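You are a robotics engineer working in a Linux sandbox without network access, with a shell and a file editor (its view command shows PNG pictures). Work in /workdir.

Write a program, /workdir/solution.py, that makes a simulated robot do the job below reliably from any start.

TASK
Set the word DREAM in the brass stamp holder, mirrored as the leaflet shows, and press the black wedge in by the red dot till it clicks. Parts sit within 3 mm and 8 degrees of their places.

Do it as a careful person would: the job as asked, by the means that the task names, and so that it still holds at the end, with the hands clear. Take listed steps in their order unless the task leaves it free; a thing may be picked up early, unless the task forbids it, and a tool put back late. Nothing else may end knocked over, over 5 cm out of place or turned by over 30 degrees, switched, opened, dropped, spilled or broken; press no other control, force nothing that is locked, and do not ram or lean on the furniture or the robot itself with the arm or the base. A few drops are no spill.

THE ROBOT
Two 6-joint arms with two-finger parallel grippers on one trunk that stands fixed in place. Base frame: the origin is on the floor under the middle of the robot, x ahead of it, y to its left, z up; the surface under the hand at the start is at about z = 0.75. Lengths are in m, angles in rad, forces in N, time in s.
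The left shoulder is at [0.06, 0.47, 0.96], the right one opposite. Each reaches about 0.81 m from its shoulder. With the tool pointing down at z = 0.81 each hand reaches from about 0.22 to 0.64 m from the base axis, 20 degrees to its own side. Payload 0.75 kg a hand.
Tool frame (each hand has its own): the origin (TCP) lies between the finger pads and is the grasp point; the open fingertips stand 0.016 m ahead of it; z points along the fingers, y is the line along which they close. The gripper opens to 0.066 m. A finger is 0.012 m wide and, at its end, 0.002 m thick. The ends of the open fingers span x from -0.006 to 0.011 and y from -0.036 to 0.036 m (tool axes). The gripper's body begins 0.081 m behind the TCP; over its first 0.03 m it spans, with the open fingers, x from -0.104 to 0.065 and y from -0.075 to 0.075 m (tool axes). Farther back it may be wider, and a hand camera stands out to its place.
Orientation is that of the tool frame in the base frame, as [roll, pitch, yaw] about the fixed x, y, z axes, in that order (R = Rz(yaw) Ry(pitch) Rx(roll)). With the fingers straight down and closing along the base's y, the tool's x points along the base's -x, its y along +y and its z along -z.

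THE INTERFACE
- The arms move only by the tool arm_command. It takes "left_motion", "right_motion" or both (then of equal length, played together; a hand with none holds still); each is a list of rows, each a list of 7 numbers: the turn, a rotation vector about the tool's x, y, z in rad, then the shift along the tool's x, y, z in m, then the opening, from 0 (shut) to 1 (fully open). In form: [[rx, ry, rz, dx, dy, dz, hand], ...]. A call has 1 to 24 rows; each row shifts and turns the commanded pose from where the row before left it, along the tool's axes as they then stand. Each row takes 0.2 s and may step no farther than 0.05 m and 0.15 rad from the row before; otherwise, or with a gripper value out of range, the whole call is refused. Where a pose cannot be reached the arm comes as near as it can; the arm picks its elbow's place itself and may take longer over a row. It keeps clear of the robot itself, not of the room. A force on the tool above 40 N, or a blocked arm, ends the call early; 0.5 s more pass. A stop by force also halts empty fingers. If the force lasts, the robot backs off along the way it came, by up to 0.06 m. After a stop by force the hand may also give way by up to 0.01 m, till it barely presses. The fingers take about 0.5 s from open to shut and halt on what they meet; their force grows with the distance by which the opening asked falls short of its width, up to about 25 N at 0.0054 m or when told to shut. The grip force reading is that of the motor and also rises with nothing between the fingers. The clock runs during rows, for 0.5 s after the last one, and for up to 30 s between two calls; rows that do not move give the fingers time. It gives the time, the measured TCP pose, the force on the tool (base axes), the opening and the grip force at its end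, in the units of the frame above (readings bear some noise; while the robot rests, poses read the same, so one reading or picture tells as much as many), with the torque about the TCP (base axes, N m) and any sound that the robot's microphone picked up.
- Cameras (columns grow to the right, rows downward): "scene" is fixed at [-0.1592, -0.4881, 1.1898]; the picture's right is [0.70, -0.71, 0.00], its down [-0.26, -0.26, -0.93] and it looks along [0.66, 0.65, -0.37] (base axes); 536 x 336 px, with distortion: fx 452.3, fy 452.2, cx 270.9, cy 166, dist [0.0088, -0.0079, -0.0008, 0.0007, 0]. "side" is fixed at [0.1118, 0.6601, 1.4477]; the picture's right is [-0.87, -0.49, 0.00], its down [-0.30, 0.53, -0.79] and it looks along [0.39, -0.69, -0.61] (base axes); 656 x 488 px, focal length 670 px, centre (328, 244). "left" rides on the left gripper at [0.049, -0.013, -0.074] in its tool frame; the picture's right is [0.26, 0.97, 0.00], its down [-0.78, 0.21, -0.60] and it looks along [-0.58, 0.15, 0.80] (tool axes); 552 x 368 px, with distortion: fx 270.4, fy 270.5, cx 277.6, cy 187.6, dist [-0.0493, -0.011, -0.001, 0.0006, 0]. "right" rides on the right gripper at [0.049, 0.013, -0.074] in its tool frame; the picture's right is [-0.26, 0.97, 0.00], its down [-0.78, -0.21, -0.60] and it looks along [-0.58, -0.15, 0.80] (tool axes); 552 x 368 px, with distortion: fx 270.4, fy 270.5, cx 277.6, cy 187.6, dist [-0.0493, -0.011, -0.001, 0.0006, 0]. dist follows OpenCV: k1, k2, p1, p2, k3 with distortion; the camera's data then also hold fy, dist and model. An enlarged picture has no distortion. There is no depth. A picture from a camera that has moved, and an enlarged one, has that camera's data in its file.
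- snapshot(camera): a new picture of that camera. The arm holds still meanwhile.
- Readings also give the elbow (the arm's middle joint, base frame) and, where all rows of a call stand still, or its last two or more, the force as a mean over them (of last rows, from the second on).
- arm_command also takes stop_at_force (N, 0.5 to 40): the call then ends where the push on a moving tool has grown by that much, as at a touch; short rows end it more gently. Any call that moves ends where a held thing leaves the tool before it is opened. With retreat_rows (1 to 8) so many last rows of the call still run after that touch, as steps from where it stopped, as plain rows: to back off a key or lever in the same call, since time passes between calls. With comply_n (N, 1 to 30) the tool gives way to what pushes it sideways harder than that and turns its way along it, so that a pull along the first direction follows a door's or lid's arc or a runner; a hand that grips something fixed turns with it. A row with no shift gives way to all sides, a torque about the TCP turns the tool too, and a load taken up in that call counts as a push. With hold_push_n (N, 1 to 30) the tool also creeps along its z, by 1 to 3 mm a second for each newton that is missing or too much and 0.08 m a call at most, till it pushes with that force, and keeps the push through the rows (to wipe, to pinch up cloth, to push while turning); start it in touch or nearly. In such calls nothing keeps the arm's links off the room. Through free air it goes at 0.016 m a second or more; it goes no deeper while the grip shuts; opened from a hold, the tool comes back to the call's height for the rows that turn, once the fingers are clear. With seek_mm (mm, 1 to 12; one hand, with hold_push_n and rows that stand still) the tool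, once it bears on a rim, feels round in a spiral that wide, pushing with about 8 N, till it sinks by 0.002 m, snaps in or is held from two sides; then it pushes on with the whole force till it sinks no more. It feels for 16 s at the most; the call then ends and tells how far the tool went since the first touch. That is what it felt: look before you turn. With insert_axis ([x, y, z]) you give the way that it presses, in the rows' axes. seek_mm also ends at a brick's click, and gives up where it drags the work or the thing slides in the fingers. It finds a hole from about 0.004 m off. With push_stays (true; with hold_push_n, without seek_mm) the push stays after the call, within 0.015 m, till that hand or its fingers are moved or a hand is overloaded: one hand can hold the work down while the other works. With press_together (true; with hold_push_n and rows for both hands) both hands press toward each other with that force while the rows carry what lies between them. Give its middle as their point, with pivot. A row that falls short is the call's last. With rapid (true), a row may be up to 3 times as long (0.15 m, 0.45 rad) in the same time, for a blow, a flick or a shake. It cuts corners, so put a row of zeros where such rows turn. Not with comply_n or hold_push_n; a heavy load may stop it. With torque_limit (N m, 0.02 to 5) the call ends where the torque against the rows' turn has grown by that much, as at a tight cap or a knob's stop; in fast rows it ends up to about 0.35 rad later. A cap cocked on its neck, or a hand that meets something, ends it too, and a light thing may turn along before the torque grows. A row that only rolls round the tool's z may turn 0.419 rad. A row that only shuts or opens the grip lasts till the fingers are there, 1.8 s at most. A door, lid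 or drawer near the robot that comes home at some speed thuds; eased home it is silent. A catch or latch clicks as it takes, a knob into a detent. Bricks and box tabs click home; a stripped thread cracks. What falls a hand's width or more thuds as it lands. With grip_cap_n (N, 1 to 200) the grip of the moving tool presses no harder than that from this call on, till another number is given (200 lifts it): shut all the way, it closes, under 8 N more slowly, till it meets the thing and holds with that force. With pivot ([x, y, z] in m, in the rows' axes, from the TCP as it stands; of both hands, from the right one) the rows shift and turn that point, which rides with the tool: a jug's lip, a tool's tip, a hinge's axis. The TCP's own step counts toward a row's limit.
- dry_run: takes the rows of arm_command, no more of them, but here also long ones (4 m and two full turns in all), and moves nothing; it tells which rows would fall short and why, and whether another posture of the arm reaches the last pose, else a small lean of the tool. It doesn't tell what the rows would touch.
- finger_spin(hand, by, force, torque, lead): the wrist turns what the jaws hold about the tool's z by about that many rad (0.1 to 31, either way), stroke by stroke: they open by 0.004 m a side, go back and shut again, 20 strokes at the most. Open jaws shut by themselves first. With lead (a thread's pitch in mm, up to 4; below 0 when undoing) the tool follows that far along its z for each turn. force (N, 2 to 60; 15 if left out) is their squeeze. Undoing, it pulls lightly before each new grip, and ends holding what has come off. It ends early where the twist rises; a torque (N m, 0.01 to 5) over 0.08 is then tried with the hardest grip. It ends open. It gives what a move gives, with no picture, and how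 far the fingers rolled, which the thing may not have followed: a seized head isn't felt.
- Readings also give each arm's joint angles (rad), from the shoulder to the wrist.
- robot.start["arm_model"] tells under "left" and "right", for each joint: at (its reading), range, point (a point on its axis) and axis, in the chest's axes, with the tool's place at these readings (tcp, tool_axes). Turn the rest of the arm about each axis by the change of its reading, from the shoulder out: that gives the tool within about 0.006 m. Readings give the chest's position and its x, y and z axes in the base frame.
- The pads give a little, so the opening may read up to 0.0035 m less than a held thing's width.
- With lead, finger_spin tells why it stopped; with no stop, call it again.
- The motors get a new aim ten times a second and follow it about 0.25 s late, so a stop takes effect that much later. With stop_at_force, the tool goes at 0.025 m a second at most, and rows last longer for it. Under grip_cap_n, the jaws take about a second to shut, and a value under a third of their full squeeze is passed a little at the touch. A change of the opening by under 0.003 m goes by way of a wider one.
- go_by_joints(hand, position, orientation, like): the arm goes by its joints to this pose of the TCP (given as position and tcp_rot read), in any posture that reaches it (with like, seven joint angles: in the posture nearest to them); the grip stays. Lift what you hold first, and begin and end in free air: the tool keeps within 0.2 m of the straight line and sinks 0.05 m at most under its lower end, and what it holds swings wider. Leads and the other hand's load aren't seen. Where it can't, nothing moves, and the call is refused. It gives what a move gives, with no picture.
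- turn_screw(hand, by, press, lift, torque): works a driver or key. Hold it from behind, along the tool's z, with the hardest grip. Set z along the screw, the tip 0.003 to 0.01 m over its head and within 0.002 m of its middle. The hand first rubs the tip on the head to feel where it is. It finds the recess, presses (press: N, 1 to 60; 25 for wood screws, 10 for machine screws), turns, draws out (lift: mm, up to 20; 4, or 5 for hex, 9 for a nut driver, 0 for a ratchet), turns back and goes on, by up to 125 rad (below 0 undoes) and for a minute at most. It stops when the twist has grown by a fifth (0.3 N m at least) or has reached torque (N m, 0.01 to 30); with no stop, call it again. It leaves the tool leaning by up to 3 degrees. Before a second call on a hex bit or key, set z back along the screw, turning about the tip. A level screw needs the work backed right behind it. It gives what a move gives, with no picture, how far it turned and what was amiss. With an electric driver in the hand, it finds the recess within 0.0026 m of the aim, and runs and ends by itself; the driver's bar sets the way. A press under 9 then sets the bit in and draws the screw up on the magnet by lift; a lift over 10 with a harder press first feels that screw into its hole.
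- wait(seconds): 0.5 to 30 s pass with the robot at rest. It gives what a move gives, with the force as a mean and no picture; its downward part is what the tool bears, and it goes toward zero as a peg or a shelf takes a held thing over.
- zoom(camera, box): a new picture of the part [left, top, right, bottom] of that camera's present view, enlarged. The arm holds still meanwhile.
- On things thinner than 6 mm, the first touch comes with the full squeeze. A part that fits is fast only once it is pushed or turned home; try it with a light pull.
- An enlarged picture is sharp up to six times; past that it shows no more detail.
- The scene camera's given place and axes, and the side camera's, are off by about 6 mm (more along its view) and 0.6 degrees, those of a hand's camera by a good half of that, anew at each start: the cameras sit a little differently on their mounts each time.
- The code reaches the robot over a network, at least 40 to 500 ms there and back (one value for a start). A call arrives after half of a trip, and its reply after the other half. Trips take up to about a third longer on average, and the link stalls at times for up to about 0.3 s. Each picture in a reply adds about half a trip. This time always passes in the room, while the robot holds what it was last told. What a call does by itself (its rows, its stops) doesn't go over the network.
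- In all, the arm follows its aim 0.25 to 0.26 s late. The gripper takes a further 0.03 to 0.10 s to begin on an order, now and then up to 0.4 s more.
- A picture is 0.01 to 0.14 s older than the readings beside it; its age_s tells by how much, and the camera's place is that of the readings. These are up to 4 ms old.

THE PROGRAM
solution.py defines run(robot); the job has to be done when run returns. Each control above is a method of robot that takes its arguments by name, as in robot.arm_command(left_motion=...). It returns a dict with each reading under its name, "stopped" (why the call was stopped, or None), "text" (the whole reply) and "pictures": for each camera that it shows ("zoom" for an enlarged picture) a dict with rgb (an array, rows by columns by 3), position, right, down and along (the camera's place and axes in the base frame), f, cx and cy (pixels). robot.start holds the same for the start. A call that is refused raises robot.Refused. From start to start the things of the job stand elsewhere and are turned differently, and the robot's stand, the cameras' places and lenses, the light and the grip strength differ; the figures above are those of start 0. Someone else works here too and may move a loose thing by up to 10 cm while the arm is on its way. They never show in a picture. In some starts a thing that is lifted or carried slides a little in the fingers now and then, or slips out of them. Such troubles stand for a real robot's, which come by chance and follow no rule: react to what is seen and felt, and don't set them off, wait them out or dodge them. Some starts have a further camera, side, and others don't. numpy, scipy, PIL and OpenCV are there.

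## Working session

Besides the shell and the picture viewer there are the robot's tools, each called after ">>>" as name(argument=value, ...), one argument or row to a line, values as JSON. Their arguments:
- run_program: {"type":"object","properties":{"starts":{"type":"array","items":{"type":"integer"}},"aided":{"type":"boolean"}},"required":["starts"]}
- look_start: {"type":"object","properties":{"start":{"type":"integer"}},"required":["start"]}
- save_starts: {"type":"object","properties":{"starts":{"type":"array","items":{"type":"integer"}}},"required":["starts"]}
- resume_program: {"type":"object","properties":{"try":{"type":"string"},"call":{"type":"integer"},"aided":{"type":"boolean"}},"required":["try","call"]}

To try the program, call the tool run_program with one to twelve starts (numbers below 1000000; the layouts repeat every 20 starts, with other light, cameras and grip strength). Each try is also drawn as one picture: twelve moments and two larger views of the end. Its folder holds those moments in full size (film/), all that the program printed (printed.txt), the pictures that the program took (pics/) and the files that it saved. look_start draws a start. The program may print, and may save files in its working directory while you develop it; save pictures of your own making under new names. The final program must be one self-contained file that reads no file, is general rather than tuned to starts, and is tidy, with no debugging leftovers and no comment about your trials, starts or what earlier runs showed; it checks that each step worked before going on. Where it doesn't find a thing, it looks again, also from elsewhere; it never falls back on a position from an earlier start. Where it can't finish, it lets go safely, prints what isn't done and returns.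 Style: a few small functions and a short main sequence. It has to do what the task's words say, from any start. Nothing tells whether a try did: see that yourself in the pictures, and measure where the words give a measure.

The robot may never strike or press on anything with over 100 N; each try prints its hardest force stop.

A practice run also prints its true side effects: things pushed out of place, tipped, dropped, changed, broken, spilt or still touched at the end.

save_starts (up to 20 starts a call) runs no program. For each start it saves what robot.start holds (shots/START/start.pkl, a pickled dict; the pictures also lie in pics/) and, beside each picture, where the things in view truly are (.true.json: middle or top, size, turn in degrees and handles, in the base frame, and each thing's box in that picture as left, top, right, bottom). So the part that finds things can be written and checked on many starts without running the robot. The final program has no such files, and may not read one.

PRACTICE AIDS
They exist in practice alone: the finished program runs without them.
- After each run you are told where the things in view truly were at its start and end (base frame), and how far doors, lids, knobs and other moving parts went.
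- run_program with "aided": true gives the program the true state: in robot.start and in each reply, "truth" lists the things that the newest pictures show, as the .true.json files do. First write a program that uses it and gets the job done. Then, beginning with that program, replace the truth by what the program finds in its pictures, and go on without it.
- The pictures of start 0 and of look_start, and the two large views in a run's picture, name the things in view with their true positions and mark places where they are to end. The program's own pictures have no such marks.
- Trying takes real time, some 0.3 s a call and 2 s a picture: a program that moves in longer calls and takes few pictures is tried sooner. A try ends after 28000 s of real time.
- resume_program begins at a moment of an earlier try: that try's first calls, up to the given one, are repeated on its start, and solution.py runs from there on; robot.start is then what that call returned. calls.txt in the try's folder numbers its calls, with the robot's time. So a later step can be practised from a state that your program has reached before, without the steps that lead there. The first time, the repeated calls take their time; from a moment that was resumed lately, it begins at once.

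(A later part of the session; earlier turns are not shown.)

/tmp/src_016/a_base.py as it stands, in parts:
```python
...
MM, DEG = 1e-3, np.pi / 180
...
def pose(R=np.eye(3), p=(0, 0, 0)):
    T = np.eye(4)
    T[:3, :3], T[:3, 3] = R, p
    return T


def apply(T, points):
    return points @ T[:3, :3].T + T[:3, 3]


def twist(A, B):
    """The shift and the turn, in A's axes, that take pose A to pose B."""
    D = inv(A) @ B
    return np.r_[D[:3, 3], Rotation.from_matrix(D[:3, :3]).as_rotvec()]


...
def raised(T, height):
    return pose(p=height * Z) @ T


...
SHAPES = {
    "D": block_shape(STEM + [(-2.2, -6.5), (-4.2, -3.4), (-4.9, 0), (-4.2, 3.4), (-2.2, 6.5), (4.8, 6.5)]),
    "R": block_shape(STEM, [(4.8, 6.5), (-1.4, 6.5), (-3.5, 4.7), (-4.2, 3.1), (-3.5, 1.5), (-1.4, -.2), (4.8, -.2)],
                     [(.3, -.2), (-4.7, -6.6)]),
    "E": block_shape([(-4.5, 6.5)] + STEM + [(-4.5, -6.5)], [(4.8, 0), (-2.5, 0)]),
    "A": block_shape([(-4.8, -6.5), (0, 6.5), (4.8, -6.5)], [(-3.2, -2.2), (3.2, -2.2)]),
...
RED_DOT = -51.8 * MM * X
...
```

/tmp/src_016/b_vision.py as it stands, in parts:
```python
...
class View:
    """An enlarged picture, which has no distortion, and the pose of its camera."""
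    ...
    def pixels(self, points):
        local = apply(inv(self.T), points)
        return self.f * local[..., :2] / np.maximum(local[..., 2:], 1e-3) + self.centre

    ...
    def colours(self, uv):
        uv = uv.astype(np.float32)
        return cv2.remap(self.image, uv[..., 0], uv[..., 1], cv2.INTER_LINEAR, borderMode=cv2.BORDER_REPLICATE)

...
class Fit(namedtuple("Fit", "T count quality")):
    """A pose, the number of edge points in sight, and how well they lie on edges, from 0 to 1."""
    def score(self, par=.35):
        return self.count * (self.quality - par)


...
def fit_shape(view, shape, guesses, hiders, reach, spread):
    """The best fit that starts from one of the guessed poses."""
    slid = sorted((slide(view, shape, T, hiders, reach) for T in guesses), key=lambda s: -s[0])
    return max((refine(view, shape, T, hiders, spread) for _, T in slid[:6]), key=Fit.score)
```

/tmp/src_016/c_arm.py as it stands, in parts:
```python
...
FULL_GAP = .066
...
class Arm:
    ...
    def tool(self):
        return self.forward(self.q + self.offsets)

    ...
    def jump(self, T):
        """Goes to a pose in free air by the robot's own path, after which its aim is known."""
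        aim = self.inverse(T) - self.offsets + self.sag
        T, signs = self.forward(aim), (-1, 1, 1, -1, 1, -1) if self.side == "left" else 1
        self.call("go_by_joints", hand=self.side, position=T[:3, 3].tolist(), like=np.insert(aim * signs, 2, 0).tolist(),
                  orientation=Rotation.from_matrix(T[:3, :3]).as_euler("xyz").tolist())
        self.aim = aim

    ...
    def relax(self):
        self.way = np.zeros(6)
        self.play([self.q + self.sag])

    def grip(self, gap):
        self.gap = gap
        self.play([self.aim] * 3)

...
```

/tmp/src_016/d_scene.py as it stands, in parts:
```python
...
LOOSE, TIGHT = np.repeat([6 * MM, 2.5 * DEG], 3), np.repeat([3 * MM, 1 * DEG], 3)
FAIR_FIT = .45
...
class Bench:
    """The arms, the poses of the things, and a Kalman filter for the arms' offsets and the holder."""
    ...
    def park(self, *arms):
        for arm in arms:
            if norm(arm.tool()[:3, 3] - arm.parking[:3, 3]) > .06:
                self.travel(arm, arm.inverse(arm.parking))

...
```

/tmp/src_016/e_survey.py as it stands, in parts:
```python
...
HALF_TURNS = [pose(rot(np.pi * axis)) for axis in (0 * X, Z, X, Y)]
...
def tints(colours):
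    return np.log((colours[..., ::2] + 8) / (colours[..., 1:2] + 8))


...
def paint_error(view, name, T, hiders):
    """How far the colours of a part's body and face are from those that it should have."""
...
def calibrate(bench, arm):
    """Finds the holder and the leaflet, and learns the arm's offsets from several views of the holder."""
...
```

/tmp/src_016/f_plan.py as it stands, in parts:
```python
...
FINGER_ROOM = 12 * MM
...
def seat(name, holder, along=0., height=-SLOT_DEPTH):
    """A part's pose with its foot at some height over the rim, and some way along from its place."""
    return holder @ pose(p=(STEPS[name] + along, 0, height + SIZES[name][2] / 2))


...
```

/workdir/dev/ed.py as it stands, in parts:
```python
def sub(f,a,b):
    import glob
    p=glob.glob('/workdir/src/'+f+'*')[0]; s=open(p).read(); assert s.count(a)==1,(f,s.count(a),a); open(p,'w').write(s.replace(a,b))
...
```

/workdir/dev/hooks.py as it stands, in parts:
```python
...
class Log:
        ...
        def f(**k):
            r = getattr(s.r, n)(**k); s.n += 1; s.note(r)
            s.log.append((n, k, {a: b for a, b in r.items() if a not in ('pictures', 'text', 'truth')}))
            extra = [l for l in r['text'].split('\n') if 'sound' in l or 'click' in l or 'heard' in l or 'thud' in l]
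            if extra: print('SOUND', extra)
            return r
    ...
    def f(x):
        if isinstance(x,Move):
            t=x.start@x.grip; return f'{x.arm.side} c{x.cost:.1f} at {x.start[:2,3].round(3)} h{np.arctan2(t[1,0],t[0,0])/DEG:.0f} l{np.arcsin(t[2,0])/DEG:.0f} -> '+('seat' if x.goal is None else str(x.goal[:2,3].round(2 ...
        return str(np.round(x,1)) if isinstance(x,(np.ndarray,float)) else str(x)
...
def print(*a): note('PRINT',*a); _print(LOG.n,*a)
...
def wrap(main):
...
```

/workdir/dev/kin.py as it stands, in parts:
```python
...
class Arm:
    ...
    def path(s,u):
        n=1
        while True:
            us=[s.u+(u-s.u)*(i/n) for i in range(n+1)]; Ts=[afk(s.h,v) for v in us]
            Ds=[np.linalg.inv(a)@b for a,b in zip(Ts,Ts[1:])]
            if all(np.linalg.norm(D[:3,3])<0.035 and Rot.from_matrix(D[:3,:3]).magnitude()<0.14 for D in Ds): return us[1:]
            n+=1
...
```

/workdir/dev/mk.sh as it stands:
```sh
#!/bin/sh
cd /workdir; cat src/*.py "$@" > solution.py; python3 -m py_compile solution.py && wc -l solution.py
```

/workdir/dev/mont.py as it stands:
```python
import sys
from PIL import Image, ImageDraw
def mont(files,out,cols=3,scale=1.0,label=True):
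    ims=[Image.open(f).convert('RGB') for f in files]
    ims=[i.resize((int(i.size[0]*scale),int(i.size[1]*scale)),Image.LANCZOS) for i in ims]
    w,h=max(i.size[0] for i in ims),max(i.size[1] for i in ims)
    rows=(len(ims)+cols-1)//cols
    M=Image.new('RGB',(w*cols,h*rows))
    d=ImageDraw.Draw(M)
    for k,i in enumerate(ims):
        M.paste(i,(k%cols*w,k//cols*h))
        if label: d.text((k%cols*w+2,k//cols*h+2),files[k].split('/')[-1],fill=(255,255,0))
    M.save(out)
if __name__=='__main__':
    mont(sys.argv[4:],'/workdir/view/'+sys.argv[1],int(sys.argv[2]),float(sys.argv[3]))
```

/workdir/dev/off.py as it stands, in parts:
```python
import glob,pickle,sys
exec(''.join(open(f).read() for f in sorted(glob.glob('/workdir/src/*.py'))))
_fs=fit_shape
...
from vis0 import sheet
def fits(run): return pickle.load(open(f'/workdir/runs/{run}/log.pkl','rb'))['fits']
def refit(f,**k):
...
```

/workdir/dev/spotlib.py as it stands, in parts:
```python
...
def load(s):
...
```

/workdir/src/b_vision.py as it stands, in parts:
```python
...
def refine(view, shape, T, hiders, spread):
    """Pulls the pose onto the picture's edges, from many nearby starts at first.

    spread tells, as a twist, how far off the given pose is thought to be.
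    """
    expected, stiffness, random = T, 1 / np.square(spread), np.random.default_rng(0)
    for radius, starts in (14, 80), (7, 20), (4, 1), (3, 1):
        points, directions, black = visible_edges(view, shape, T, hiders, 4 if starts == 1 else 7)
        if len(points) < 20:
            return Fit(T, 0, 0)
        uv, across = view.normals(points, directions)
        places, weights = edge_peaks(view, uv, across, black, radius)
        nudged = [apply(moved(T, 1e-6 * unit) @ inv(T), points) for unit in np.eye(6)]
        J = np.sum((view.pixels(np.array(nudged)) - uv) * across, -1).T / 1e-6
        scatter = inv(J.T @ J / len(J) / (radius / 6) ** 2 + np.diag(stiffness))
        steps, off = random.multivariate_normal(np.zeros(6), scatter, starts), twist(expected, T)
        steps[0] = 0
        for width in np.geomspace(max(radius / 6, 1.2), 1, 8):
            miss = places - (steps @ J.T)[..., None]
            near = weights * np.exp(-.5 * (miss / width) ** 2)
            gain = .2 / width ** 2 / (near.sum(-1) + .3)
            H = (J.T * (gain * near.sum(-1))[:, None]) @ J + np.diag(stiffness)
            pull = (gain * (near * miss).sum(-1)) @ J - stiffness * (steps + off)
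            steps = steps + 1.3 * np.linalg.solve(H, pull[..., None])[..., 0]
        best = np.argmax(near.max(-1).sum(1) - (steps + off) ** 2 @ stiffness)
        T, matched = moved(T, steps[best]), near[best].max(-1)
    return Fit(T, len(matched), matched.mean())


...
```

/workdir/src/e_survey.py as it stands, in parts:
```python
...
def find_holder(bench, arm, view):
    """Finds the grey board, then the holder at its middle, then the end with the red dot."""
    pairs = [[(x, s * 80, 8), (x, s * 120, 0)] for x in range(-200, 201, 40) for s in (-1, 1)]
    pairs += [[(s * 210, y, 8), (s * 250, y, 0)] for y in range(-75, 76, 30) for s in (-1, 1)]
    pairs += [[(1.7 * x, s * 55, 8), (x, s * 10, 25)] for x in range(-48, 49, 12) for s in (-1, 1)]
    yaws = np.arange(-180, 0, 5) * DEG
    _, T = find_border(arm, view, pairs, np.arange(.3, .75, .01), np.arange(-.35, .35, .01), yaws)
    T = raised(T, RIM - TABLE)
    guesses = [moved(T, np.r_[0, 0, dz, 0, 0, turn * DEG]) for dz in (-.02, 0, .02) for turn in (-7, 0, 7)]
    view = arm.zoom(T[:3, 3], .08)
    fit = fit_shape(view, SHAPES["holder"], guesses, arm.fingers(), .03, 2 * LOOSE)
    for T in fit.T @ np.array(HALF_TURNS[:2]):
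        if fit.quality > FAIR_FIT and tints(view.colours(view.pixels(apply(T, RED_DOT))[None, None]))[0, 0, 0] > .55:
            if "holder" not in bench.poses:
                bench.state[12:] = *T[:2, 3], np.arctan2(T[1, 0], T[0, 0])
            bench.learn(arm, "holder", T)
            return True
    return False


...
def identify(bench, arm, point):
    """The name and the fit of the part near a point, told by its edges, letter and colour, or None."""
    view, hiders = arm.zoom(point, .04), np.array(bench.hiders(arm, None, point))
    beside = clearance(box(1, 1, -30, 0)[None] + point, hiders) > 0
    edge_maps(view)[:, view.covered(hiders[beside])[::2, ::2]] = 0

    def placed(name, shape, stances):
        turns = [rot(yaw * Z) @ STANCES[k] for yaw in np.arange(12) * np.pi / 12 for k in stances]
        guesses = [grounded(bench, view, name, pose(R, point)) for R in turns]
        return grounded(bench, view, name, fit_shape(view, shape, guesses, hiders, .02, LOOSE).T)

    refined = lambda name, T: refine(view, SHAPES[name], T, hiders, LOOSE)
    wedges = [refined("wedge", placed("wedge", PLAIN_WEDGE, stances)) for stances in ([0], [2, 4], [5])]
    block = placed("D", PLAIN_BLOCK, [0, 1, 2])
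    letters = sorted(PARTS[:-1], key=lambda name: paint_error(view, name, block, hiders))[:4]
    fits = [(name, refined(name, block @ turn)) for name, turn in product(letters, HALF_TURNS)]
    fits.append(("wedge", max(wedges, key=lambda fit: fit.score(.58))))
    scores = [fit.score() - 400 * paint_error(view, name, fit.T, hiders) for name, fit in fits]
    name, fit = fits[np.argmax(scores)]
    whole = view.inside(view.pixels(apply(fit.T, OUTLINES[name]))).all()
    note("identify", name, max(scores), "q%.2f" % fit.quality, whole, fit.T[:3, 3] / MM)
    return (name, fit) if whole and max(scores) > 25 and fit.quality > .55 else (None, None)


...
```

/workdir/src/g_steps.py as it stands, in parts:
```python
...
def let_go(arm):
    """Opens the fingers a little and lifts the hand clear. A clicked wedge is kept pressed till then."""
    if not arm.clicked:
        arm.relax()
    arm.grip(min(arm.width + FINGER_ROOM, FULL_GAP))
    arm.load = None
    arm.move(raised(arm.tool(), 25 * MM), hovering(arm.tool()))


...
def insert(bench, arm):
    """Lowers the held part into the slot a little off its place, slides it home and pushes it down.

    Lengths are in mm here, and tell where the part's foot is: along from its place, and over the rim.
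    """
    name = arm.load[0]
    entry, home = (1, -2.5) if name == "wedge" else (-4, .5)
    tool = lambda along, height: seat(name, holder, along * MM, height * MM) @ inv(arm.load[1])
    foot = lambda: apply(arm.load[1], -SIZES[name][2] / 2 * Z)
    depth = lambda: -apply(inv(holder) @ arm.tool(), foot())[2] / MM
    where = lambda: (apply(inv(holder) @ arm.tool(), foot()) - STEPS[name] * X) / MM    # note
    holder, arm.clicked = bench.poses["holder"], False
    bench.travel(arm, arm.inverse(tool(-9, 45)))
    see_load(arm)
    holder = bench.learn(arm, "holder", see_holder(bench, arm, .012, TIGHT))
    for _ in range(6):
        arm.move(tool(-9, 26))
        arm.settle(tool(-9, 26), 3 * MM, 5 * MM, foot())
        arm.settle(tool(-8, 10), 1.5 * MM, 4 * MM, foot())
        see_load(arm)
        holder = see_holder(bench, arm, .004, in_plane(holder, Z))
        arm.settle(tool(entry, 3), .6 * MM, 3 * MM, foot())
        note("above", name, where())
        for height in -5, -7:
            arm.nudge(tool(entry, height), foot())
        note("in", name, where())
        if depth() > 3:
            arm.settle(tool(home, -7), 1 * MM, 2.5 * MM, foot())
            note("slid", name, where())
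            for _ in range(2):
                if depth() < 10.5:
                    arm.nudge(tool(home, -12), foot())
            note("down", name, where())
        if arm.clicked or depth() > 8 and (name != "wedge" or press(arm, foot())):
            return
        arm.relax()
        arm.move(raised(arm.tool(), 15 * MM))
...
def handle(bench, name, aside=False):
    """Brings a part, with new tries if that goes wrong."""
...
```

View /workdir/runs/017_start21/film.png

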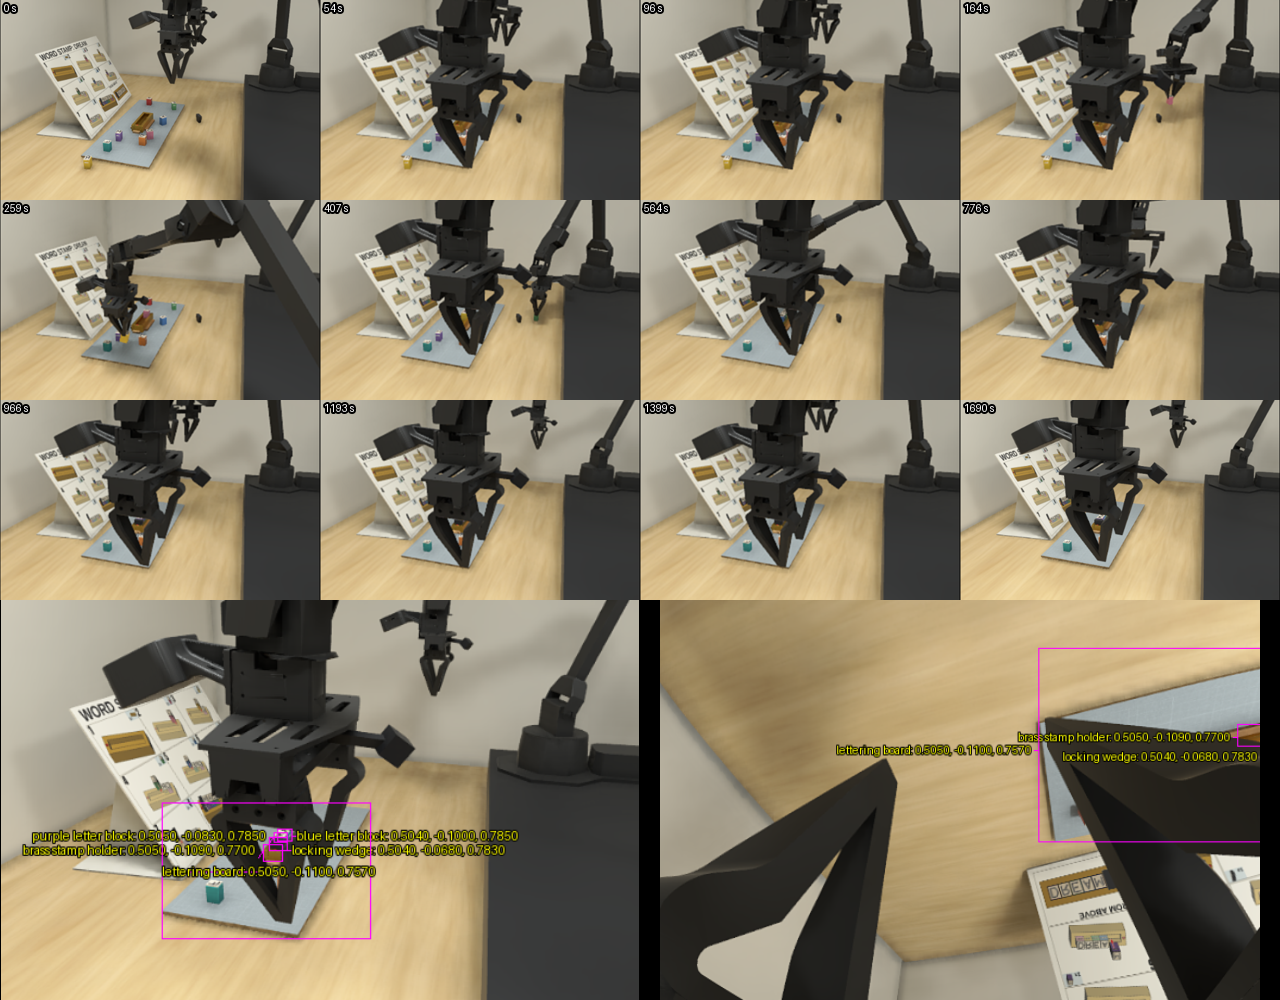

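```bash
cd /workdir && python3 - <<'E'
import pickle
for run in ['017_start21','017_start20','016_start16']:
    d=pickle.load(open(f'runs/{run}/log.pkl','rb'))
    ns=sorted({f['n'] for f in d['fits']})
    pop=[i+1 for i,(c,k,r) in enumerate(d['log']) if r.get('heard')=='pop']
    print(run,pop,[n for n in ns if n>pop[0]][:70])
E
sed -n 220,262p runs/017_start21/trace.txt | cut -c1-110; python3 dev/mont.py m.png 3 1 runs/017_start21/dbg/{405,433,434,435,565,808}.jpg
```

```text
017_start21 [400] [404, 434, 435, 436, 437, 438, 439, 440, 441, 447, 448, 449, 464, 467, 479, 480, 481, 509, 510, 512, 518, 519, 522, 523, 526, 527, 530, 531, 535, 536, 564, 565, 566, 567, 568, 569, 570, 571, 577, 578, 579, 595, 607, 608, 609, 664, 665, 666, 667, 668, 669, 670, 671, 677, 678, 679, 695, 707, 708, 709, 738, 739, 741, 743, 747, 753, 754, 757, 758, 761]
017_start20 [245] [252, 255, 259, 266, 267, 271, 272]
016_start16 [383] [392, 416, 417, 424, 433, 457, 458, 465, 468, 470, 474, 475, 478, 479]
400 PRINT Trying again: the wedge came loose again
402 move wedge right c0.7 at [ 0.504 -0.066] h90 l15 -> seat
404 identify A 28.2 q0.63 True [506.9 -61.1 787.3]
405 PRINT Trying again: wedge is no longer where it was
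409 learn leaflet [ 740.5 -165. ] -84 9.6
411 learn leaflet [ 740.5 -165. ] -84 9.6
413 learn leaflet [ 740.5 -165. ] -84 9.6
423 learn leaflet [ 740.5 -165. ] -84 9.6
425 learn leaflet [ 740.5 -165. ] -84 9.6
427 learn leaflet [ 740.5 -165. ] -84 9.6
434 identify R 31.0 q0.52 True [501.4 -54.1 782.3]
435 identify A 26.8 q0.49 True [500.7 -70.1 795. ]
436 identify wedge -0.0 q0.00 True [503.3 -71.  775.5]
437 identify wedge -0.1 q0.00 True [516.5 -80.9 775.5]
438 identify R -15.4 q0.28 True [ 484.5 -105.9  783.7]
439 identify wedge -2.5 q0.32 True [ 503.4 -119.9  795.9]
440 identify P -20.1 q0.25 False [ 485.  -134.   770.4]
441 identify R -9.5 q0.25 True [ 498.7 -146.6  776.3]
446 learn leaflet [ 740.5 -165. ] -84 9.6
447 identify K 149.1 q0.79 True [ 544.8 -290.3  772.3]
447 learn r K [ 545.  -290.3  772.4] 2+1 -89
448 identify P 148.7 q0.78 True [456.8  18.7 774.4]
448 learn r P [456.7  18.5 774.1] 2+1 -90
449 identify F 122.2 q0.81 True [540.7  78.4 773.7]
449 learn r F [540.7  78.2 773.6] 2+1 90
451 learn leaflet [ 740.4 -165.1] -84 9.6
453 learn leaflet [ 740.4 -165.1] -84 9.6
463 learn leaflet [ 740.4 -165.1] -84 9.6
464 identify A -11.3 q0.33 True [411.6 116.4 770.4]
466 learn leaflet [ 740.4 -165.1] -84 9.6
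467 identify A 9.9 q0.41 True [411.6 113.1 770. ]
469 learn leaflet [ 740.4 -165.1] -84 9.6
478 learn leaflet [ 740. -166.] -84 9.9
479 identify K 127.0 q0.76 True [ 544.7 -290.3  771.3]
479 learn r K [ 544.9 -290.4  771.6] 2+1 -89
480 identify P 101.7 q0.71 True [455.6  18.7 773.6]
480 learn r P [455.7  18.6 773.5] 2+1 -90
481 identify F 85.5 q0.76 True [539.1  78.3 775.3]
481 learn r F [538.9  77.9 774.7] 2+1 90
483 learn leaflet [ 740. -166.] -84 9.9
485 learn leaflet [ 740. -166.] -84 9.9
495 learn leaflet [ 740. -166.] -84 9.9
497 learn leaflet [ 740. -166.] -84 9.9Traceback (most recent call last):
  File "/workdir/dev/mont.py", line 15, in <module>
    mont(sys.argv[4:],'/workdir/view/'+sys.argv[1],int(sys.argv[2]),float(sys.argv[3]))
    ~~~~^^^^^^^^^^^^^^^^^^^^^^^^^^^^^^^^^^^^^^^^^^^^^^^^^^^^^^^^^^^^^^^^^^^^^^^^^^^^^^^
  File "/workdir/dev/mont.py", line 4, in mont
    ims=[Image.open(f).convert('RGB') for f in files]
         ~~~~~~~~~~^^^
    fp = builtins.open(filename, "rb")
FileNotFoundError: [Errno 2] No such file or directory: 'runs/017_start21/dbg/405.jpg'
```

```bash
cd /workdir && python3 dev/mont.py m.png 3 0.8 runs/017_start21/dbg/{404,434,435,565,808,510,519,523,531}.jpg; grep -n "^5[0-3][0-9] " runs/017_start21/trace.txt | cut -c1-100; cat dev/t28.py
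```

```text
264:504 PRINT Trying again: wedge is nowhere in sight
265:510 fit holder q0.52 s95
266:510 learn l holder [ 506.9 -113.   778.9] 2+1 -90
267:510 learn leaflet [ 750. -190.] -84 8.5
268:512 fit holder q0.49 s88
269:512 learn l holder [ 503.  -105.3  780.7] 2+1 -90
270:519 fit holder q0.55 s171
271:523 fit holder q0.61 s217
272:527 fit holder q0.57 s172
273:531 fit holder q0.63 s123
274:536 fit holder q0.70 s194
275:536 PRINT Trying again: the holder is not in sight
from spotlib import *
from multiprocessing import Pool
cv2.setNumThreads(1)
def job(o):
    B,A,v=bench_for(o); t=time.process_time()
    r=identify(B,A,o["point"]); return (r[0],r[1] and r[1].T),time.process_time()-t
al=[]; seen=set(); hard={(118,16),(119,16),(116,63),(116,79),(118,39),(103,64),(106,72),(112,35),(112,51),(114,34),(116,34),(117,61),(119,33),(118,64),(118,5),(112,56)}
for s in STARTS:
    for k,o in enumerate(load(s)):
        o['key']=(s,k); key=(s,o['side'],o['spin'],o['label'] or k); n=o['label']
        if (s,k) not in hard:
            if o['strength']<(.01 if n else .005) or key in seen or (n and not o['lying'][n] and (k%4 or n in 'PFK')): continue
        seen.add(key); al.append(o)
print(len(al))
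with Pool(2) as P: out=P.map(job,al,4)
print('t',np.mean([o[1] for o in out])); bad=[]; cap={}
for o,((n,T),_) in zip(al,out):
    ok=n==o['label']; B,A,v=bench_for(o); e=ang=0
    if ok and n:
        G=B.resting(n,T); e=norm((G-o['true'][n])[:3,3])/MM; ang=norm(twist(o['true'][n],G)[3:])/DEG
        if n=='wedge': ang=min(ang,abs(180-ang))
        ok=e<14 and ((stance(G)[0]!=2) if o['lying'][n] else ang<8)
        if o['lying'][n]: cap.setdefault((o['s'],n),[]).append('%d%+d:%d'%(*stance(G),np.arctan2(G[1,2],G[0,2])/DEG))
    if not ok:
        print(o['key'],o['label'],'->',n,'e%.0f a%.0f'%(e,ang),'%.3f'%o['strength'],end='; ')
        im=overlay(v,SHAPES[n],T,[]) if n else v.rgb; bad.append(cv2.resize(im,(300,200),interpolation=cv2.INTER_AREA))
print()
for k,c in cap.items(): print(k,*c)
bad=bad[:20]; bad+=[bad[0]*0]*(-len(bad)%5)
cv2.imwrite('view/a.png',np.vstack([np.hstack(bad[k:k+5]) for k in range(0,len(bad),5)])[...,::-1])
```

View /workdir/view/m.png

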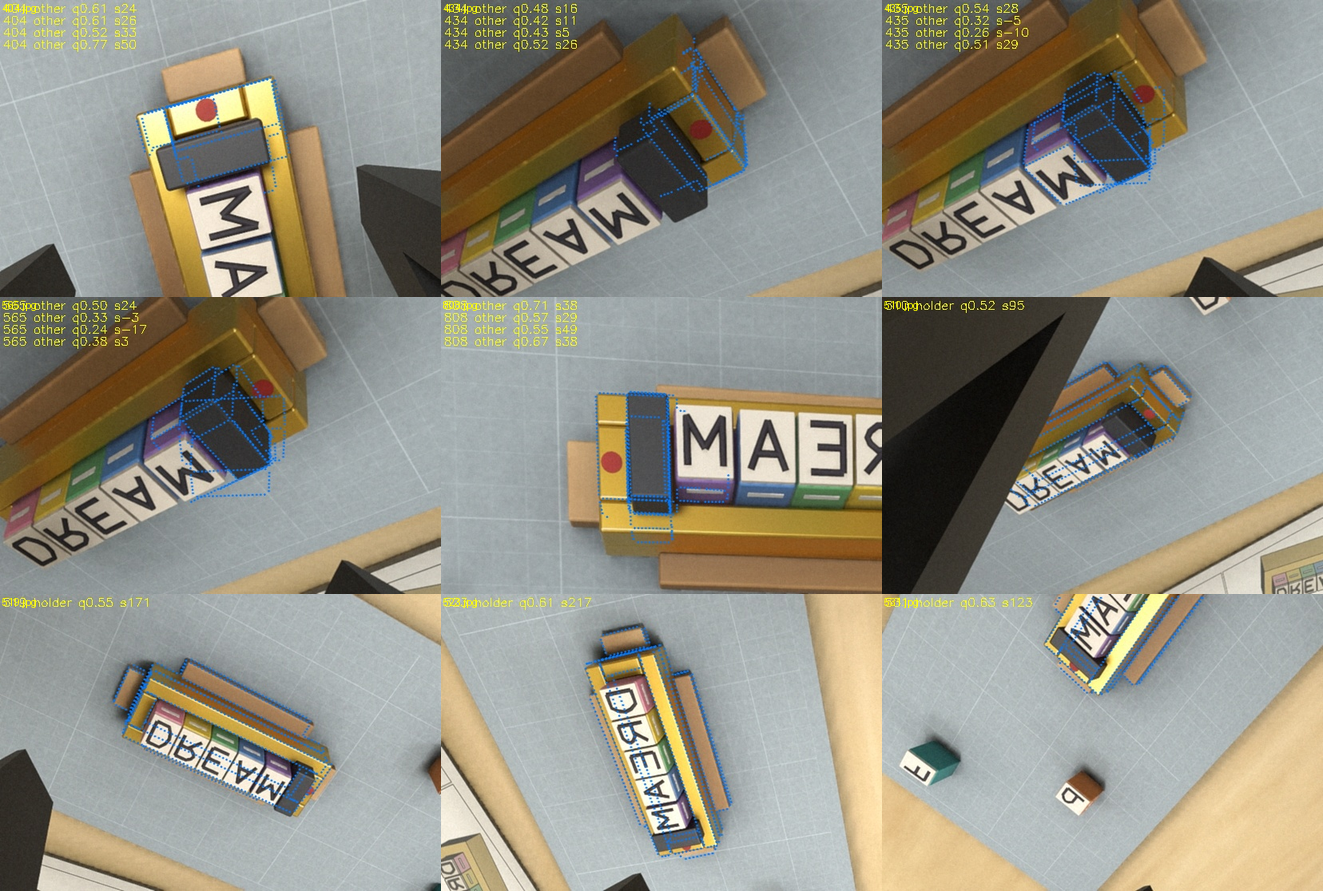

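```bash
cd /workdir && cat > dev/t40.py <<'E'
import pickle,glob,sys
exec(''.join(open(f).read() for f in sorted(glob.glob('/workdir/src/*.py'))))
note=lambda *a:0
for run,ns in (('017_start21',[404,434,435,436,564,565,566,664,665,666,800,801,808,816]),('017_start20',[252,255,259]),('016_start16',[392,416,417,424,433,457,458,465,468,470])):
    d=pickle.load(open(f'/workdir/runs/{run}/log.pkl','rb')); seen=set()
    for f in d['fits']:
        if f['n'] in ns and f['n'] not in seen:
            seen.add(f['n']); p=f['pic']; v=View(dict(rgb=cv2.imdecode(p['png'],1),f=p['f'],cx=p['cx'],cy=p['cy']),f['cam'])
            H=np.array(f['hiders']); k=[i for i,s in enumerate(H) if abs(norm(s[0]-s[4])-.112)<1e-4]
            if not k: print(f['n'],'no holder'); continue
            s=H[k[0]]; x=(s[4]-s[0])/.112; hold=pose(np.c_[x,np.cross(Z,x),Z],s[1::2].mean(0))
            home=seat('wedge',hold); fit=fit_shape(v,SHAPES['wedge'],[home],H,.012,TIGHT)
            print(run[-2:],f['n'],'q%.2f s%.0f paint %.0f'%(fit.quality,fit.score(),400*paint_error(v,'wedge',fit.T,H)),(twist(home,fit.T)/np.repeat([MM,DEG],3)).round(1))
E
python3 dev/t40.py
```

```text
21 404 q0.70 s85 paint 0 [-1.  -1.3 -0.1 -0.2  0.4  1.3]
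21 434 q0.47 s23 paint 0 [ 0.2 -0.4 -0.7 -0.6  0.1 -0.1]
21 435 q0.50 s28 paint 0 [-0.1 -0.3 -1.  -0.6  0.   0.2]
21 436 q0.46 s25 paint 0 [-0.6 -0.3 -0.9 -0.7  0.1  0.4]
21 564 q0.48 s25 paint 0 [ 0.1 -0.5 -1.  -0.9  0.1  0.4]
21 565 q0.44 s20 paint 0 [-0.1 -0.2 -1.7 -0.6  0.  -0.1]
21 566 q0.42 s17 paint 0 [-0.7 -0.5 -1.4 -0.1  0.3  0.5]
21 664 q0.54 s39 paint 0 [-1.4 -0.8 -0.8 -1.4  0.2  0.7]
21 665 q0.43 s17 paint 0 [-0.6 -0.7 -1.6 -0.6  0.2  0.4]
21 666 q0.48 s27 paint 0 [-0.3  0.3 -2.8 -0.6  0.3  0.7]
21 800 q0.44 s18 paint 0 [ 0.3 -0.2 -1.7  0.3  0.2  0.8]
21 801 q0.42 s18 paint 0 [-0.1 -0.2 -1.8 -0.7  0.1  0.5]
21 808 q0.63 s78 paint 0 [-3.7 -3.5 -0.6 -0.2  0.6 -0.2]
21 816 q0.72 s71 paint 0 [ 1.  -1.4 -0.5  0.   0.6  1.3]
20 252 q0.62 s66 paint 0 [-0.6 -0.9  0.5  0.2 -0.6  0.9]
20 255 q0.62 s92 paint 0 [-0.9 -0.7  8.6  0.2 -0.2  0.8]
20 259 q0.60 s84 paint 0 [-0.8 -0.2  0.4 -0.1 -0.1  0.9]
392 no holder
16 416 q0.45 s14 paint 0 [ 1.4  0.5  2.3 -0.6  0.   0.3]
16 417 q0.50 s26 paint 0 [ 1.5  1.   3.  -0.7  0.3 -0.1]
16 424 q0.61 s85 paint 1 [-1.6 -0.7  4.1 -0.7  0.5 -0.2]
433 no holder
16 457 q0.54 s38 paint 0 [ 0.7  0.2  1.  -0.9  0.3 -0.2]
16 458 q0.54 s38 paint 0 [ 1.   0.8  2.6 -0.8  0.1 -0.1]
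16 465 q0.64 s94 paint 0 [-1.5 -1.4 -0.6 -0.4  0.1  1. ]
16 468 q0.68 s120 paint 0 [-1.4 -0.9 -0.4 -0.3  0.1 -0.2]
16 470 q0.72 s137 paint 0 [-1.4 -0.6  0.4  0.4 -0.2 -0.4]
```

```bash
cd /workdir && cat dev/ed.py && rm -rf /tmp/src_017 && cp -r src /tmp/src_017 && python3 - <<'E'
import sys; sys.path.insert(0,'dev')
from ed import *
sub('b','            return Fit(T, 0, 0)\n','            return Fit(T, np.inf, 0)\n')
sub('e','''    fits.append(("wedge", max(wedges, key=lambda fit: fit.score(.58))))
''','''    fits.append(("wedge", max(wedges, key=lambda fit: fit.score(.58))))
    seated = seat("wedge", bench.poses["holder"])
    if norm(seated[:3, 3] - point) < .02:
        fits.append(("wedge", fit_shape(view, SHAPES["wedge"], [seated], hiders, .012, TIGHT)))
''')
sub('e','''    for T in fit.T @ np.array(HALF_TURNS[:2]):
        if fit.quality > FAIR_FIT and tints(view.colours(view.pixels(apply(T, RED_DOT))[None, None]))[0, 0, 0] > .55:
''','''    for T in fit.T @ np.array(HALF_TURNS[:2]):
        red = tints(view.colours(view.pixels(apply(T, RED_DOT))[None, None]))[0, 0, 0] > .55
        if fit.quality > FAIR_FIT and (T[:3, 0] @ bench.poses["holder"][:3, 0] > .9 if bench.done else red):
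''')
sub('e','''"""Finds the grey board, then the holder at its middle, then the end with the red dot."""''','''"""Finds the grey board, then the holder at its middle, then, unless parts hide it, its red dot."""''')
sub('g','''    """Opens the fingers a little and lifts the hand clear. A clicked wedge is kept pressed till then."""
    if not arm.clicked:
        arm.relax()
    arm.grip(min(arm.width + FINGER_ROOM, FULL_GAP))
''','''    """Opens the fingers and lifts the hand clear. A clicked wedge stays pressed, and gets more room."""
    if not arm.clicked:
        arm.relax()
    arm.grip(min(arm.width + FINGER_ROOM * (2 if arm.clicked else 1), FULL_GAP))
''')
sub('g','''    depth = lambda: -apply(inv(holder) @ arm.tool(), foot())[2] / MM
''','''    place = lambda: apply(inv(holder) @ arm.tool(), foot())
    depth = lambda: -place()[2] / MM
''')
sub('g','''        if depth() > 3:
''','''        if depth() > 3:
            holder = holder @ pose(p=place() * Y)    # from here on the slot's walls guide the part
''')
E
cat > dev/main_wedge.py <<'E'
def run(robot):
    bench = Bench(robot)
    for arm in bench.arms: arm.jump(raised(arm.tool(), .03)); arm.jump(arm.parking)
    calibrate(bench, bench.left)
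    bench.done = list("DREAM"); bench.poses.update({n: seat(n, bench.poses["holder"]) for n in "DREAM"})
    calibrate(bench, bench.right)
    handle(bench, "wedge")
    bench.park(*bench.arms)
run=wrap(run)
E
dev/mk.sh dev/hooks.py dev/main_wedge.py
```

```text
def sub(f,a,b):
    import glob
    p=glob.glob('/workdir/src/'+f+'*')[0]; s=open(p).read(); assert s.count(a)==1,(f,s.count(a),a); open(p,'w').write(s.replace(a,b))
def between(f,a,b,new):
    import glob
    p=glob.glob('/workdir/src/'+f+'*')[0]; s=open(p).read(); i=s.index(a); j=s.index(b,i+1) if b else len(s); open(p,'w').write(s[:i]+new+s[j:])
1261 solution.py
```

>>> resume_program(
  try="017_start21",
  call=400,
)

```text
start 21: the program ran to its end; ended at 657 s after 0 calls; force stops 0; side effects: none; picture: runs/018_start21/film.png
truly, at the start (base frame, m): pink letter block middle [0.452, -0.026, 0.773], turned 125.0 degrees; yellow letter block middle [0.562, 0.154, 0.765], turned -168.0 degrees; green letter block middle [0.437, -0.276, 0.773], turned -156.0 degrees; blue letter block middle [0.44, -0.134, 0.773], turned -35.0 degrees; purple letter block middle [0.539, 0.01, 0.773], turned -175.0 degrees; locking wedge middle [0.327, -0.206, 0.763], turned -148.0 degrees; orange letter block middle [0.46, 0.015, 0.773], turned -90.0 degrees; teal letter block middle [0.545, 0.075, 0.773], turned 90.0 degrees; brass stamp holder middle [0.505, -0.11, 0.77], turned -90.0 degrees; red letter block middle [0.545, -0.295, 0.773], turned -90.0 degrees; lettering board middle [0.505, -0.11, 0.757], turned -90.0 degrees; stamp leaflet middle [0.74, -0.174, 0.883], turned -85.0 degrees
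truly, at the end (base frame, m): pink letter block middle [0.505, -0.148, 0.785], turned -89.0 degrees; yellow letter block middle [0.505, -0.132, 0.785], turned -89.0 degrees; green letter block middle [0.505, -0.116, 0.785], turned -90.0 degrees; blue letter block middle [0.504, -0.1, 0.785], turned -90.0 degrees; purple letter block middle [0.505, -0.083, 0.785], turned -89.0 degrees; locking wedge middle [0.504, -0.068, 0.783], turned 91.0 degrees; brass stamp holder middle [0.505, -0.109, 0.77], turned -89.0 degrees; lettering board middle [0.505, -0.11, 0.757], turned -90.0 degrees; orange letter block middle [0.46, 0.015, 0.773], turned -90.0 degrees; teal letter block middle [0.545, 0.075, 0.773], turned 90.0 degrees; red letter block middle [0.545, -0.295, 0.773], turned -90.0 degrees; stamp leaflet middle [0.74, -0.174, 0.883], turned -85.0 degrees; slotted stand middle [0.505, 0.63, 0.76], turned -90.0 degrees
Traceback (most recent call last):
  File "solution.py", line 1244, in run
    try: main(LOG)
         ~~~~^^^^^
  File "solution.py", line 1254, in run
    bench = Bench(robot)
  File "solution.py", line 541, in __init__
    self.arms = self.right, self.left = Arm(robot, "right"), Arm(robot, "left")
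                                        ~~~^^^^^^^^^^^^^^^^
  File "solution.py", line 350, in __init__
    self.lens = picture = robot.start["pictures"][side]
                          ~~~~~~~~~~~~~~~~~~~~~~~^^^^^^
KeyError: 'right'
0 calls 0 cpu 1
```

```bash
cd /workdir && python3 - <<'E'
s=open('dev/main_wedge.py').read()
s=s.replace("    bench = Bench(robot)\n","    robot.start['pictures']={c:robot.snapshot(camera=c)['pictures'][c] for c in ('left','right')}\n    bench = Bench(robot)\n")
open('dev/main_wedge.py','w').write(s)
E
dev/mk.sh dev/hooks.py dev/main_wedge.py
```

```text
1262 solution.py
```

>>> resume_program(
  try="017_start21",
  call=400,
)

```text
start 21: the program ran to its end; ended at 1487 s after 313 calls; force stops 0; side effects: none; picture: runs/019_start21/film.png
truly, at the start (base frame, m): pink letter block middle [0.452, -0.026, 0.773], turned 125.0 degrees; yellow letter block middle [0.562, 0.154, 0.765], turned -168.0 degrees; green letter block middle [0.437, -0.276, 0.773], turned -156.0 degrees; blue letter block middle [0.44, -0.134, 0.773], turned -35.0 degrees; purple letter block middle [0.539, 0.01, 0.773], turned -175.0 degrees; locking wedge middle [0.327, -0.206, 0.763], turned -148.0 degrees; orange letter block middle [0.46, 0.015, 0.773], turned -90.0 degrees; teal letter block middle [0.545, 0.075, 0.773], turned 90.0 degrees; brass stamp holder middle [0.505, -0.11, 0.77], turned -90.0 degrees; red letter block middle [0.545, -0.295, 0.773], turned -90.0 degrees; lettering board middle [0.505, -0.11, 0.757], turned -90.0 degrees; stamp leaflet middle [0.74, -0.174, 0.883], turned -85.0 degrees
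truly, at the end (base frame, m): pink letter block middle [0.505, -0.148, 0.785], turned -90.0 degrees; yellow letter block middle [0.505, -0.132, 0.785], turned -90.0 degrees; green letter block middle [0.505, -0.116, 0.785], turned -90.0 degrees; blue letter block middle [0.505, -0.1, 0.785], turned -90.0 degrees; purple letter block middle [0.505, -0.084, 0.785], turned -90.0 degrees; locking wedge middle [0.505, -0.068, 0.784], turned 91.0 degrees; red letter block middle [0.545, -0.295, 0.773], turned -90.0 degrees; slotted stand middle [0.505, 0.63, 0.76], turned -90.0 degrees; brass stamp holder middle [0.505, -0.109, 0.77], turned -90.0 degrees; lettering board middle [0.505, -0.11, 0.757], turned -90.0 degrees
83 Trying again: wedge is no longer where it was
129 Trying again: wedge is no longer where it was
175 Trying again: wedge is no longer where it was
290 SOUND ['heard: snap']
291 SOUND ['heard: pop']
305 SOUND ['heard: snap']
313 calls 313 cpu 143
```

```bash
cd /workdir && grep -v "leaflet\|learn . [KPF]\|identify [KPF] 1" runs/019_start21/trace.txt | cut -c1-110; python3 dev/aims.py runs/019_start21 282 308
```

```text
11 fit holder q0.49 s67
11 learn l holder [ 517.3 -106.3  782.5] 2+1 -88
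13 fit holder q0.47 s105
13 learn l holder [504.4 -97.  782. ] 2+1 -88
15 fit holder q0.58 s175
15 learn l holder [504.3 -94.4 780.9] 2+1 -88
19 fit holder q0.58 s156
19 learn l holder [505.6 -96.7 783.1] 2+1 -89
26 fit holder q0.57 s185
26 learn r holder [ 497.1 -109.5  780.3] 2+1 -89
28 fit holder q0.55 s132
28 learn r holder [ 505.7 -114.   783.8] 2+1 -89
31 fit holder q0.59 s143
31 learn r holder [ 503.  -103.9  783.5] 2+1 -89
35 fit holder q0.67 s177
35 learn r holder [ 503.8 -104.   776.1] 2+1 -90
41 identify F 81.3 q0.72 True [537.5  81.9 776.9]
65 fit wedge q0.48 s26
65 identify P -23.1 q0.42 True [506.4 -57.3 780.3]
66 fit wedge q0.53 s37
66 identify wedge 37.8 q0.54 True [499.1 -59.2 784.9]
67 identify R -29.4 q0.19 True [485.1 -91.2 775.8]
68 identify A -0.6 q0.39 True [511.5 -71.9 778.3]
69 identify R -26.5 q0.19 False [ 485.  -109.4  776.4]
70 identify P -29.9 q0.33 True [ 505.2 -117.4  786.8]
71 identify P -23.3 q0.25 False [ 484.5 -131.6  773.4]
72 identify wedge -7.6 q0.25 True [ 499.5 -134.2  793.7]
74 fit wedge q0.60 s76
74 identify wedge 76.2 q0.60 True [500.  -58.9 781.8]
74 learn l wedge [500.  -58.9 782.3] 2+1 -90
77 move wedge right c0.9 at [ 0.5   -0.059] h90 l15 -> seat
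82 fit wedge q0.65 s82
82 identify A 20.2 q0.60 True [503.1 -56.5 791. ]
83 PRINT Trying again: wedge is no longer where it was
111 fit wedge q0.40 s10
111 identify R 22.1 q0.48 True [501.2 -50.7 781.6]
112 fit wedge q0.53 s35
112 identify wedge 34.7 q0.53 True [501.3 -60.6 782.6]
113 identify R -28.0 q0.20 True [484.9 -91.2 777.5]
114 identify A 0.8 q0.41 True [511.3 -72.  779.7]
115 identify R -27.3 q0.18 True [ 485.4 -111.1  777.6]
116 identify wedge -10.5 q0.48 True [ 506.  -131.   788.7]
117 identify R -52.4 q0.29 True [ 483.3 -127.8  785.8]
118 identify A -27.1 q0.08 True [ 504.3 -148.7  789.8]
120 fit wedge q0.63 s85
120 identify wedge 85.1 q0.63 True [500.5 -58.4 782.8]
120 learn l wedge [500.4 -58.5 782.9] 2+1 91
123 move wedge right c0.8 at [ 0.5   -0.058] h91 l15 -> seat
128 fit wedge q0.62 s74
128 identify P 9.7 q0.67 True [502.3 -45.9 784.4]
129 PRINT Trying again: wedge is no longer where it was
157 fit wedge q0.39 s8
157 identify R 23.5 q0.49 True [500.6 -50.3 782.3]
158 fit wedge q0.54 s36
158 identify wedge 36.2 q0.54 True [501.4 -60.6 783. ]
159 identify R -18.0 q0.28 True [483.6 -85.8 785.1]
160 identify wedge 21.8 q0.52 True [508.5 -80.7 783.1]
161 identify R -27.3 q0.18 True [ 485.  -111.7  779.3]
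162 identify A -12.0 q0.31 True [ 505.  -126.   787.6]
163 identify R -57.9 q0.27 True [ 482.7 -126.7  787.6]
164 identify R -5.6 q0.30 True [ 498.6 -144.6  778.2]
166 fit wedge q0.61 s79
166 identify wedge 87.6 q0.71 True [500.4 -59.  782.3]
166 learn l wedge [500.4 -58.5 782.5] 2+1 92
169 move wedge right c0.8 at [ 0.5   -0.058] h92 l15 -> seat
174 fit wedge q0.68 s90
174 identify E 6.4 q0.55 True [505.3 -54.3 783.1]
175 PRINT Trying again: wedge is no longer where it was
184 fit holder q0.50 s89
184 learn l holder [ 503.8 -107.1  778.7] 2+1 -89
186 fit holder q0.48 s81
186 learn l holder [ 501.7 -101.2  781.1] 2+1 -89
188 fit holder q0.62 s145
188 learn l holder [ 503.2 -101.   775.5] 2+1 -89
192 fit holder q0.56 s132
192 learn l holder [ 501.8 -102.2  784.7] 2+1 -90
199 fit holder q0.59 s199
199 learn r holder [ 504.6 -104.2  775.7] 2+1 -89
201 fit holder q0.58 s158
201 learn r holder [ 500.3 -103.2  783.1] 2+1 -90
204 fit holder q0.65 s168
204 learn r holder [ 498.1 -102.8  784.9] 2+1 -89
208 fit holder q0.66 s182
208 learn r holder [ 501.2 -104.5  778.5] 2+1 -90
265 fit wedge q0.38 s6
265 identify R 21.6 q0.48 True [500.9 -53.5 783.5]
266 fit wedge q0.54 s37
266 identify wedge 36.7 q0.54 True [500.1 -63.  785.7]
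267 identify R -16.8 q0.28 True [484.1 -94.5 781.8]
268 identify A -8.2 q0.23 True [505.5 -94.4 788.2]
269 identify P -31.2 q0.06 False [ 476.4 -119.2  767.6]
270 identify E -164.9 q0.32 True [ 500.  -122.6  789. ]
271 identify R -59.0 q0.26 True [ 480.  -128.1  790. ]
272 identify R -2.1 q0.36 True [ 497.5 -149.1  777.6]
274 fit wedge q0.61 s80
274 identify wedge 83.8 q0.66 True [498.6 -61.7 786.2]
274 learn l wedge [498.4 -61.5 785.4] 2+1 92
277 move wedge right c0.9 at [ 0.498 -0.062] h92 l15 -> seat
282 fit wedge q0.65 s73
282 identify wedge 124.3 q0.72 True [496.7 -60.4 795.6]
282 learn r wedge [496.9 -60.2 795.6] 2+1 -88
286 fit wedge q0.75 s133
288 fit wedge q0.67 s105
289 held wedge [-0.   1.3  0.2 13.4 16.9 -3.6]
290 PRINT SOUND ['heard: snap']
291 PRINT SOUND ['heard: pop']
293 fit wedge q0.71 s94
293 load wedge [-0.1 -0.3 -0.  -0.1  0.2 -0.2] q0.71
294 fit holder q0.60 s123
294 learn r holder [ 499.6 -103.2  787.1] 2+1 -89
297 fit wedge q0.77 s99
297 load wedge [ 0.8 -0.3 -0.8 -0.  -2.4 -0.2] q0.77
298 fit holder q0.50 s41
302 above wedge [ 1.1 -0.4  1.1]
304 in wedge [-0.3  0.6 -5.8]
305 PRINT SOUND ['heard: snap']
307 slid wedge [-2.3  0.4 -7. ]
309 down wedge [-2.4  0.9 -7.1]
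284  4 daim   18   49   20    1  -67    2 | dq   15   54    5    2  -62   -1 | e    8  -19  -10    2    5    6
285  2 daim    3    0    1    6   -5   -8 | dq    4   -1    3    5  -14   -0 | e    7  -18  -13    2   13   -2
287  6 daim  -11   23    5    8  -18   -3 | dq   -1   29   -2    8  -10   -2 | e   -3  -23   -6    2    6   -3
289  2 daim   -2   -1    2    1   -8   -2 | dq    0    1   -0   -1   -2    0 | e   -5  -24   -4    4   -0   -6
290  4 daim   -0   -0    0   -0    0    0 | dq   -3    1   -1    5   -5   -1 | e   -2  -25   -3   -1    5   -5
291  7 daim  -15 -111  -63  -11  141   30 | dq  -10  -90  -47  -16  138   32 | e   -7  -46  -19    4    8   -6
292  6 daim   37  104  -85  -26   16   46 | dq   24   74  -84  -23   13   33 | e    6  -16  -20    0   11    6
295  2 daim   15   13   20  -33  -25   17 | dq   14   17    1  -35  -18   18 | e    7  -21   -1    2    4    4
296  7 daim    0   24    4    6  -10  -10 | dq    1   19   12    6  -17   -1 | e    6  -16   -9    3   11   -5
299  6 daim  -24   13    8    7   12  -23 | dq  -15   12   10    8   10  -19 | e   -3  -15  -10    2   13   -8
300  3 daim   -7   -2    6   21  -16  -19 | dq   -7    8   -2   19   -3  -22 | e   -3  -24   -3    4   -0   -6
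301  3 daim   -4  -39    5   12   -5   -5 | dq   -3  -15    5   12   -7   -9 | e   -4  -49   -2    4    2   -3
302  3 daim   -2   36    7    5   -3   -1 | dq   -1   -1   24    4  -18   -1 | e   -5  -11  -20    5   17   -3
303  4 daim   -2    8    7    5  -17   -7 | dq   -3   11   -1   12  -11  -10 | e   -4  -15  -12   -2   11   -1
304  3 daim   -1    1    6   -8   -6   -2 | dq    1    3    0   -3   -4   -1 | e   -5  -16   -6   -6    9   -2
305  3 daim   11   -2    5   11  -12   -0 | dq    0   -1    8    3  -10   -2 | e    6  -16   -9    2    7   -0
306  2 daim    1   -2    4    3  -10    0 | dq    0    0   -1   -0    0    0 | e    6  -18   -4    4   -3   -0
307  2 daim    1   -2    4    3  -10    0 | dq   -1   -1    3    6   -8    1 | e    8  -19   -2    1   -5   -1
308  3 daim    1    6    5   -6  -12   -4 | dq    1   -1    2   -3   -4   -0 | e    9  -12    1   -2  -14   -4
```

```bash
cd /workdir && python3 dev/mont.py m.png 3 0.8 runs/019_start21/dbg/{082,128,174,282,286,288}.jpg
```

```text
(no output)
```

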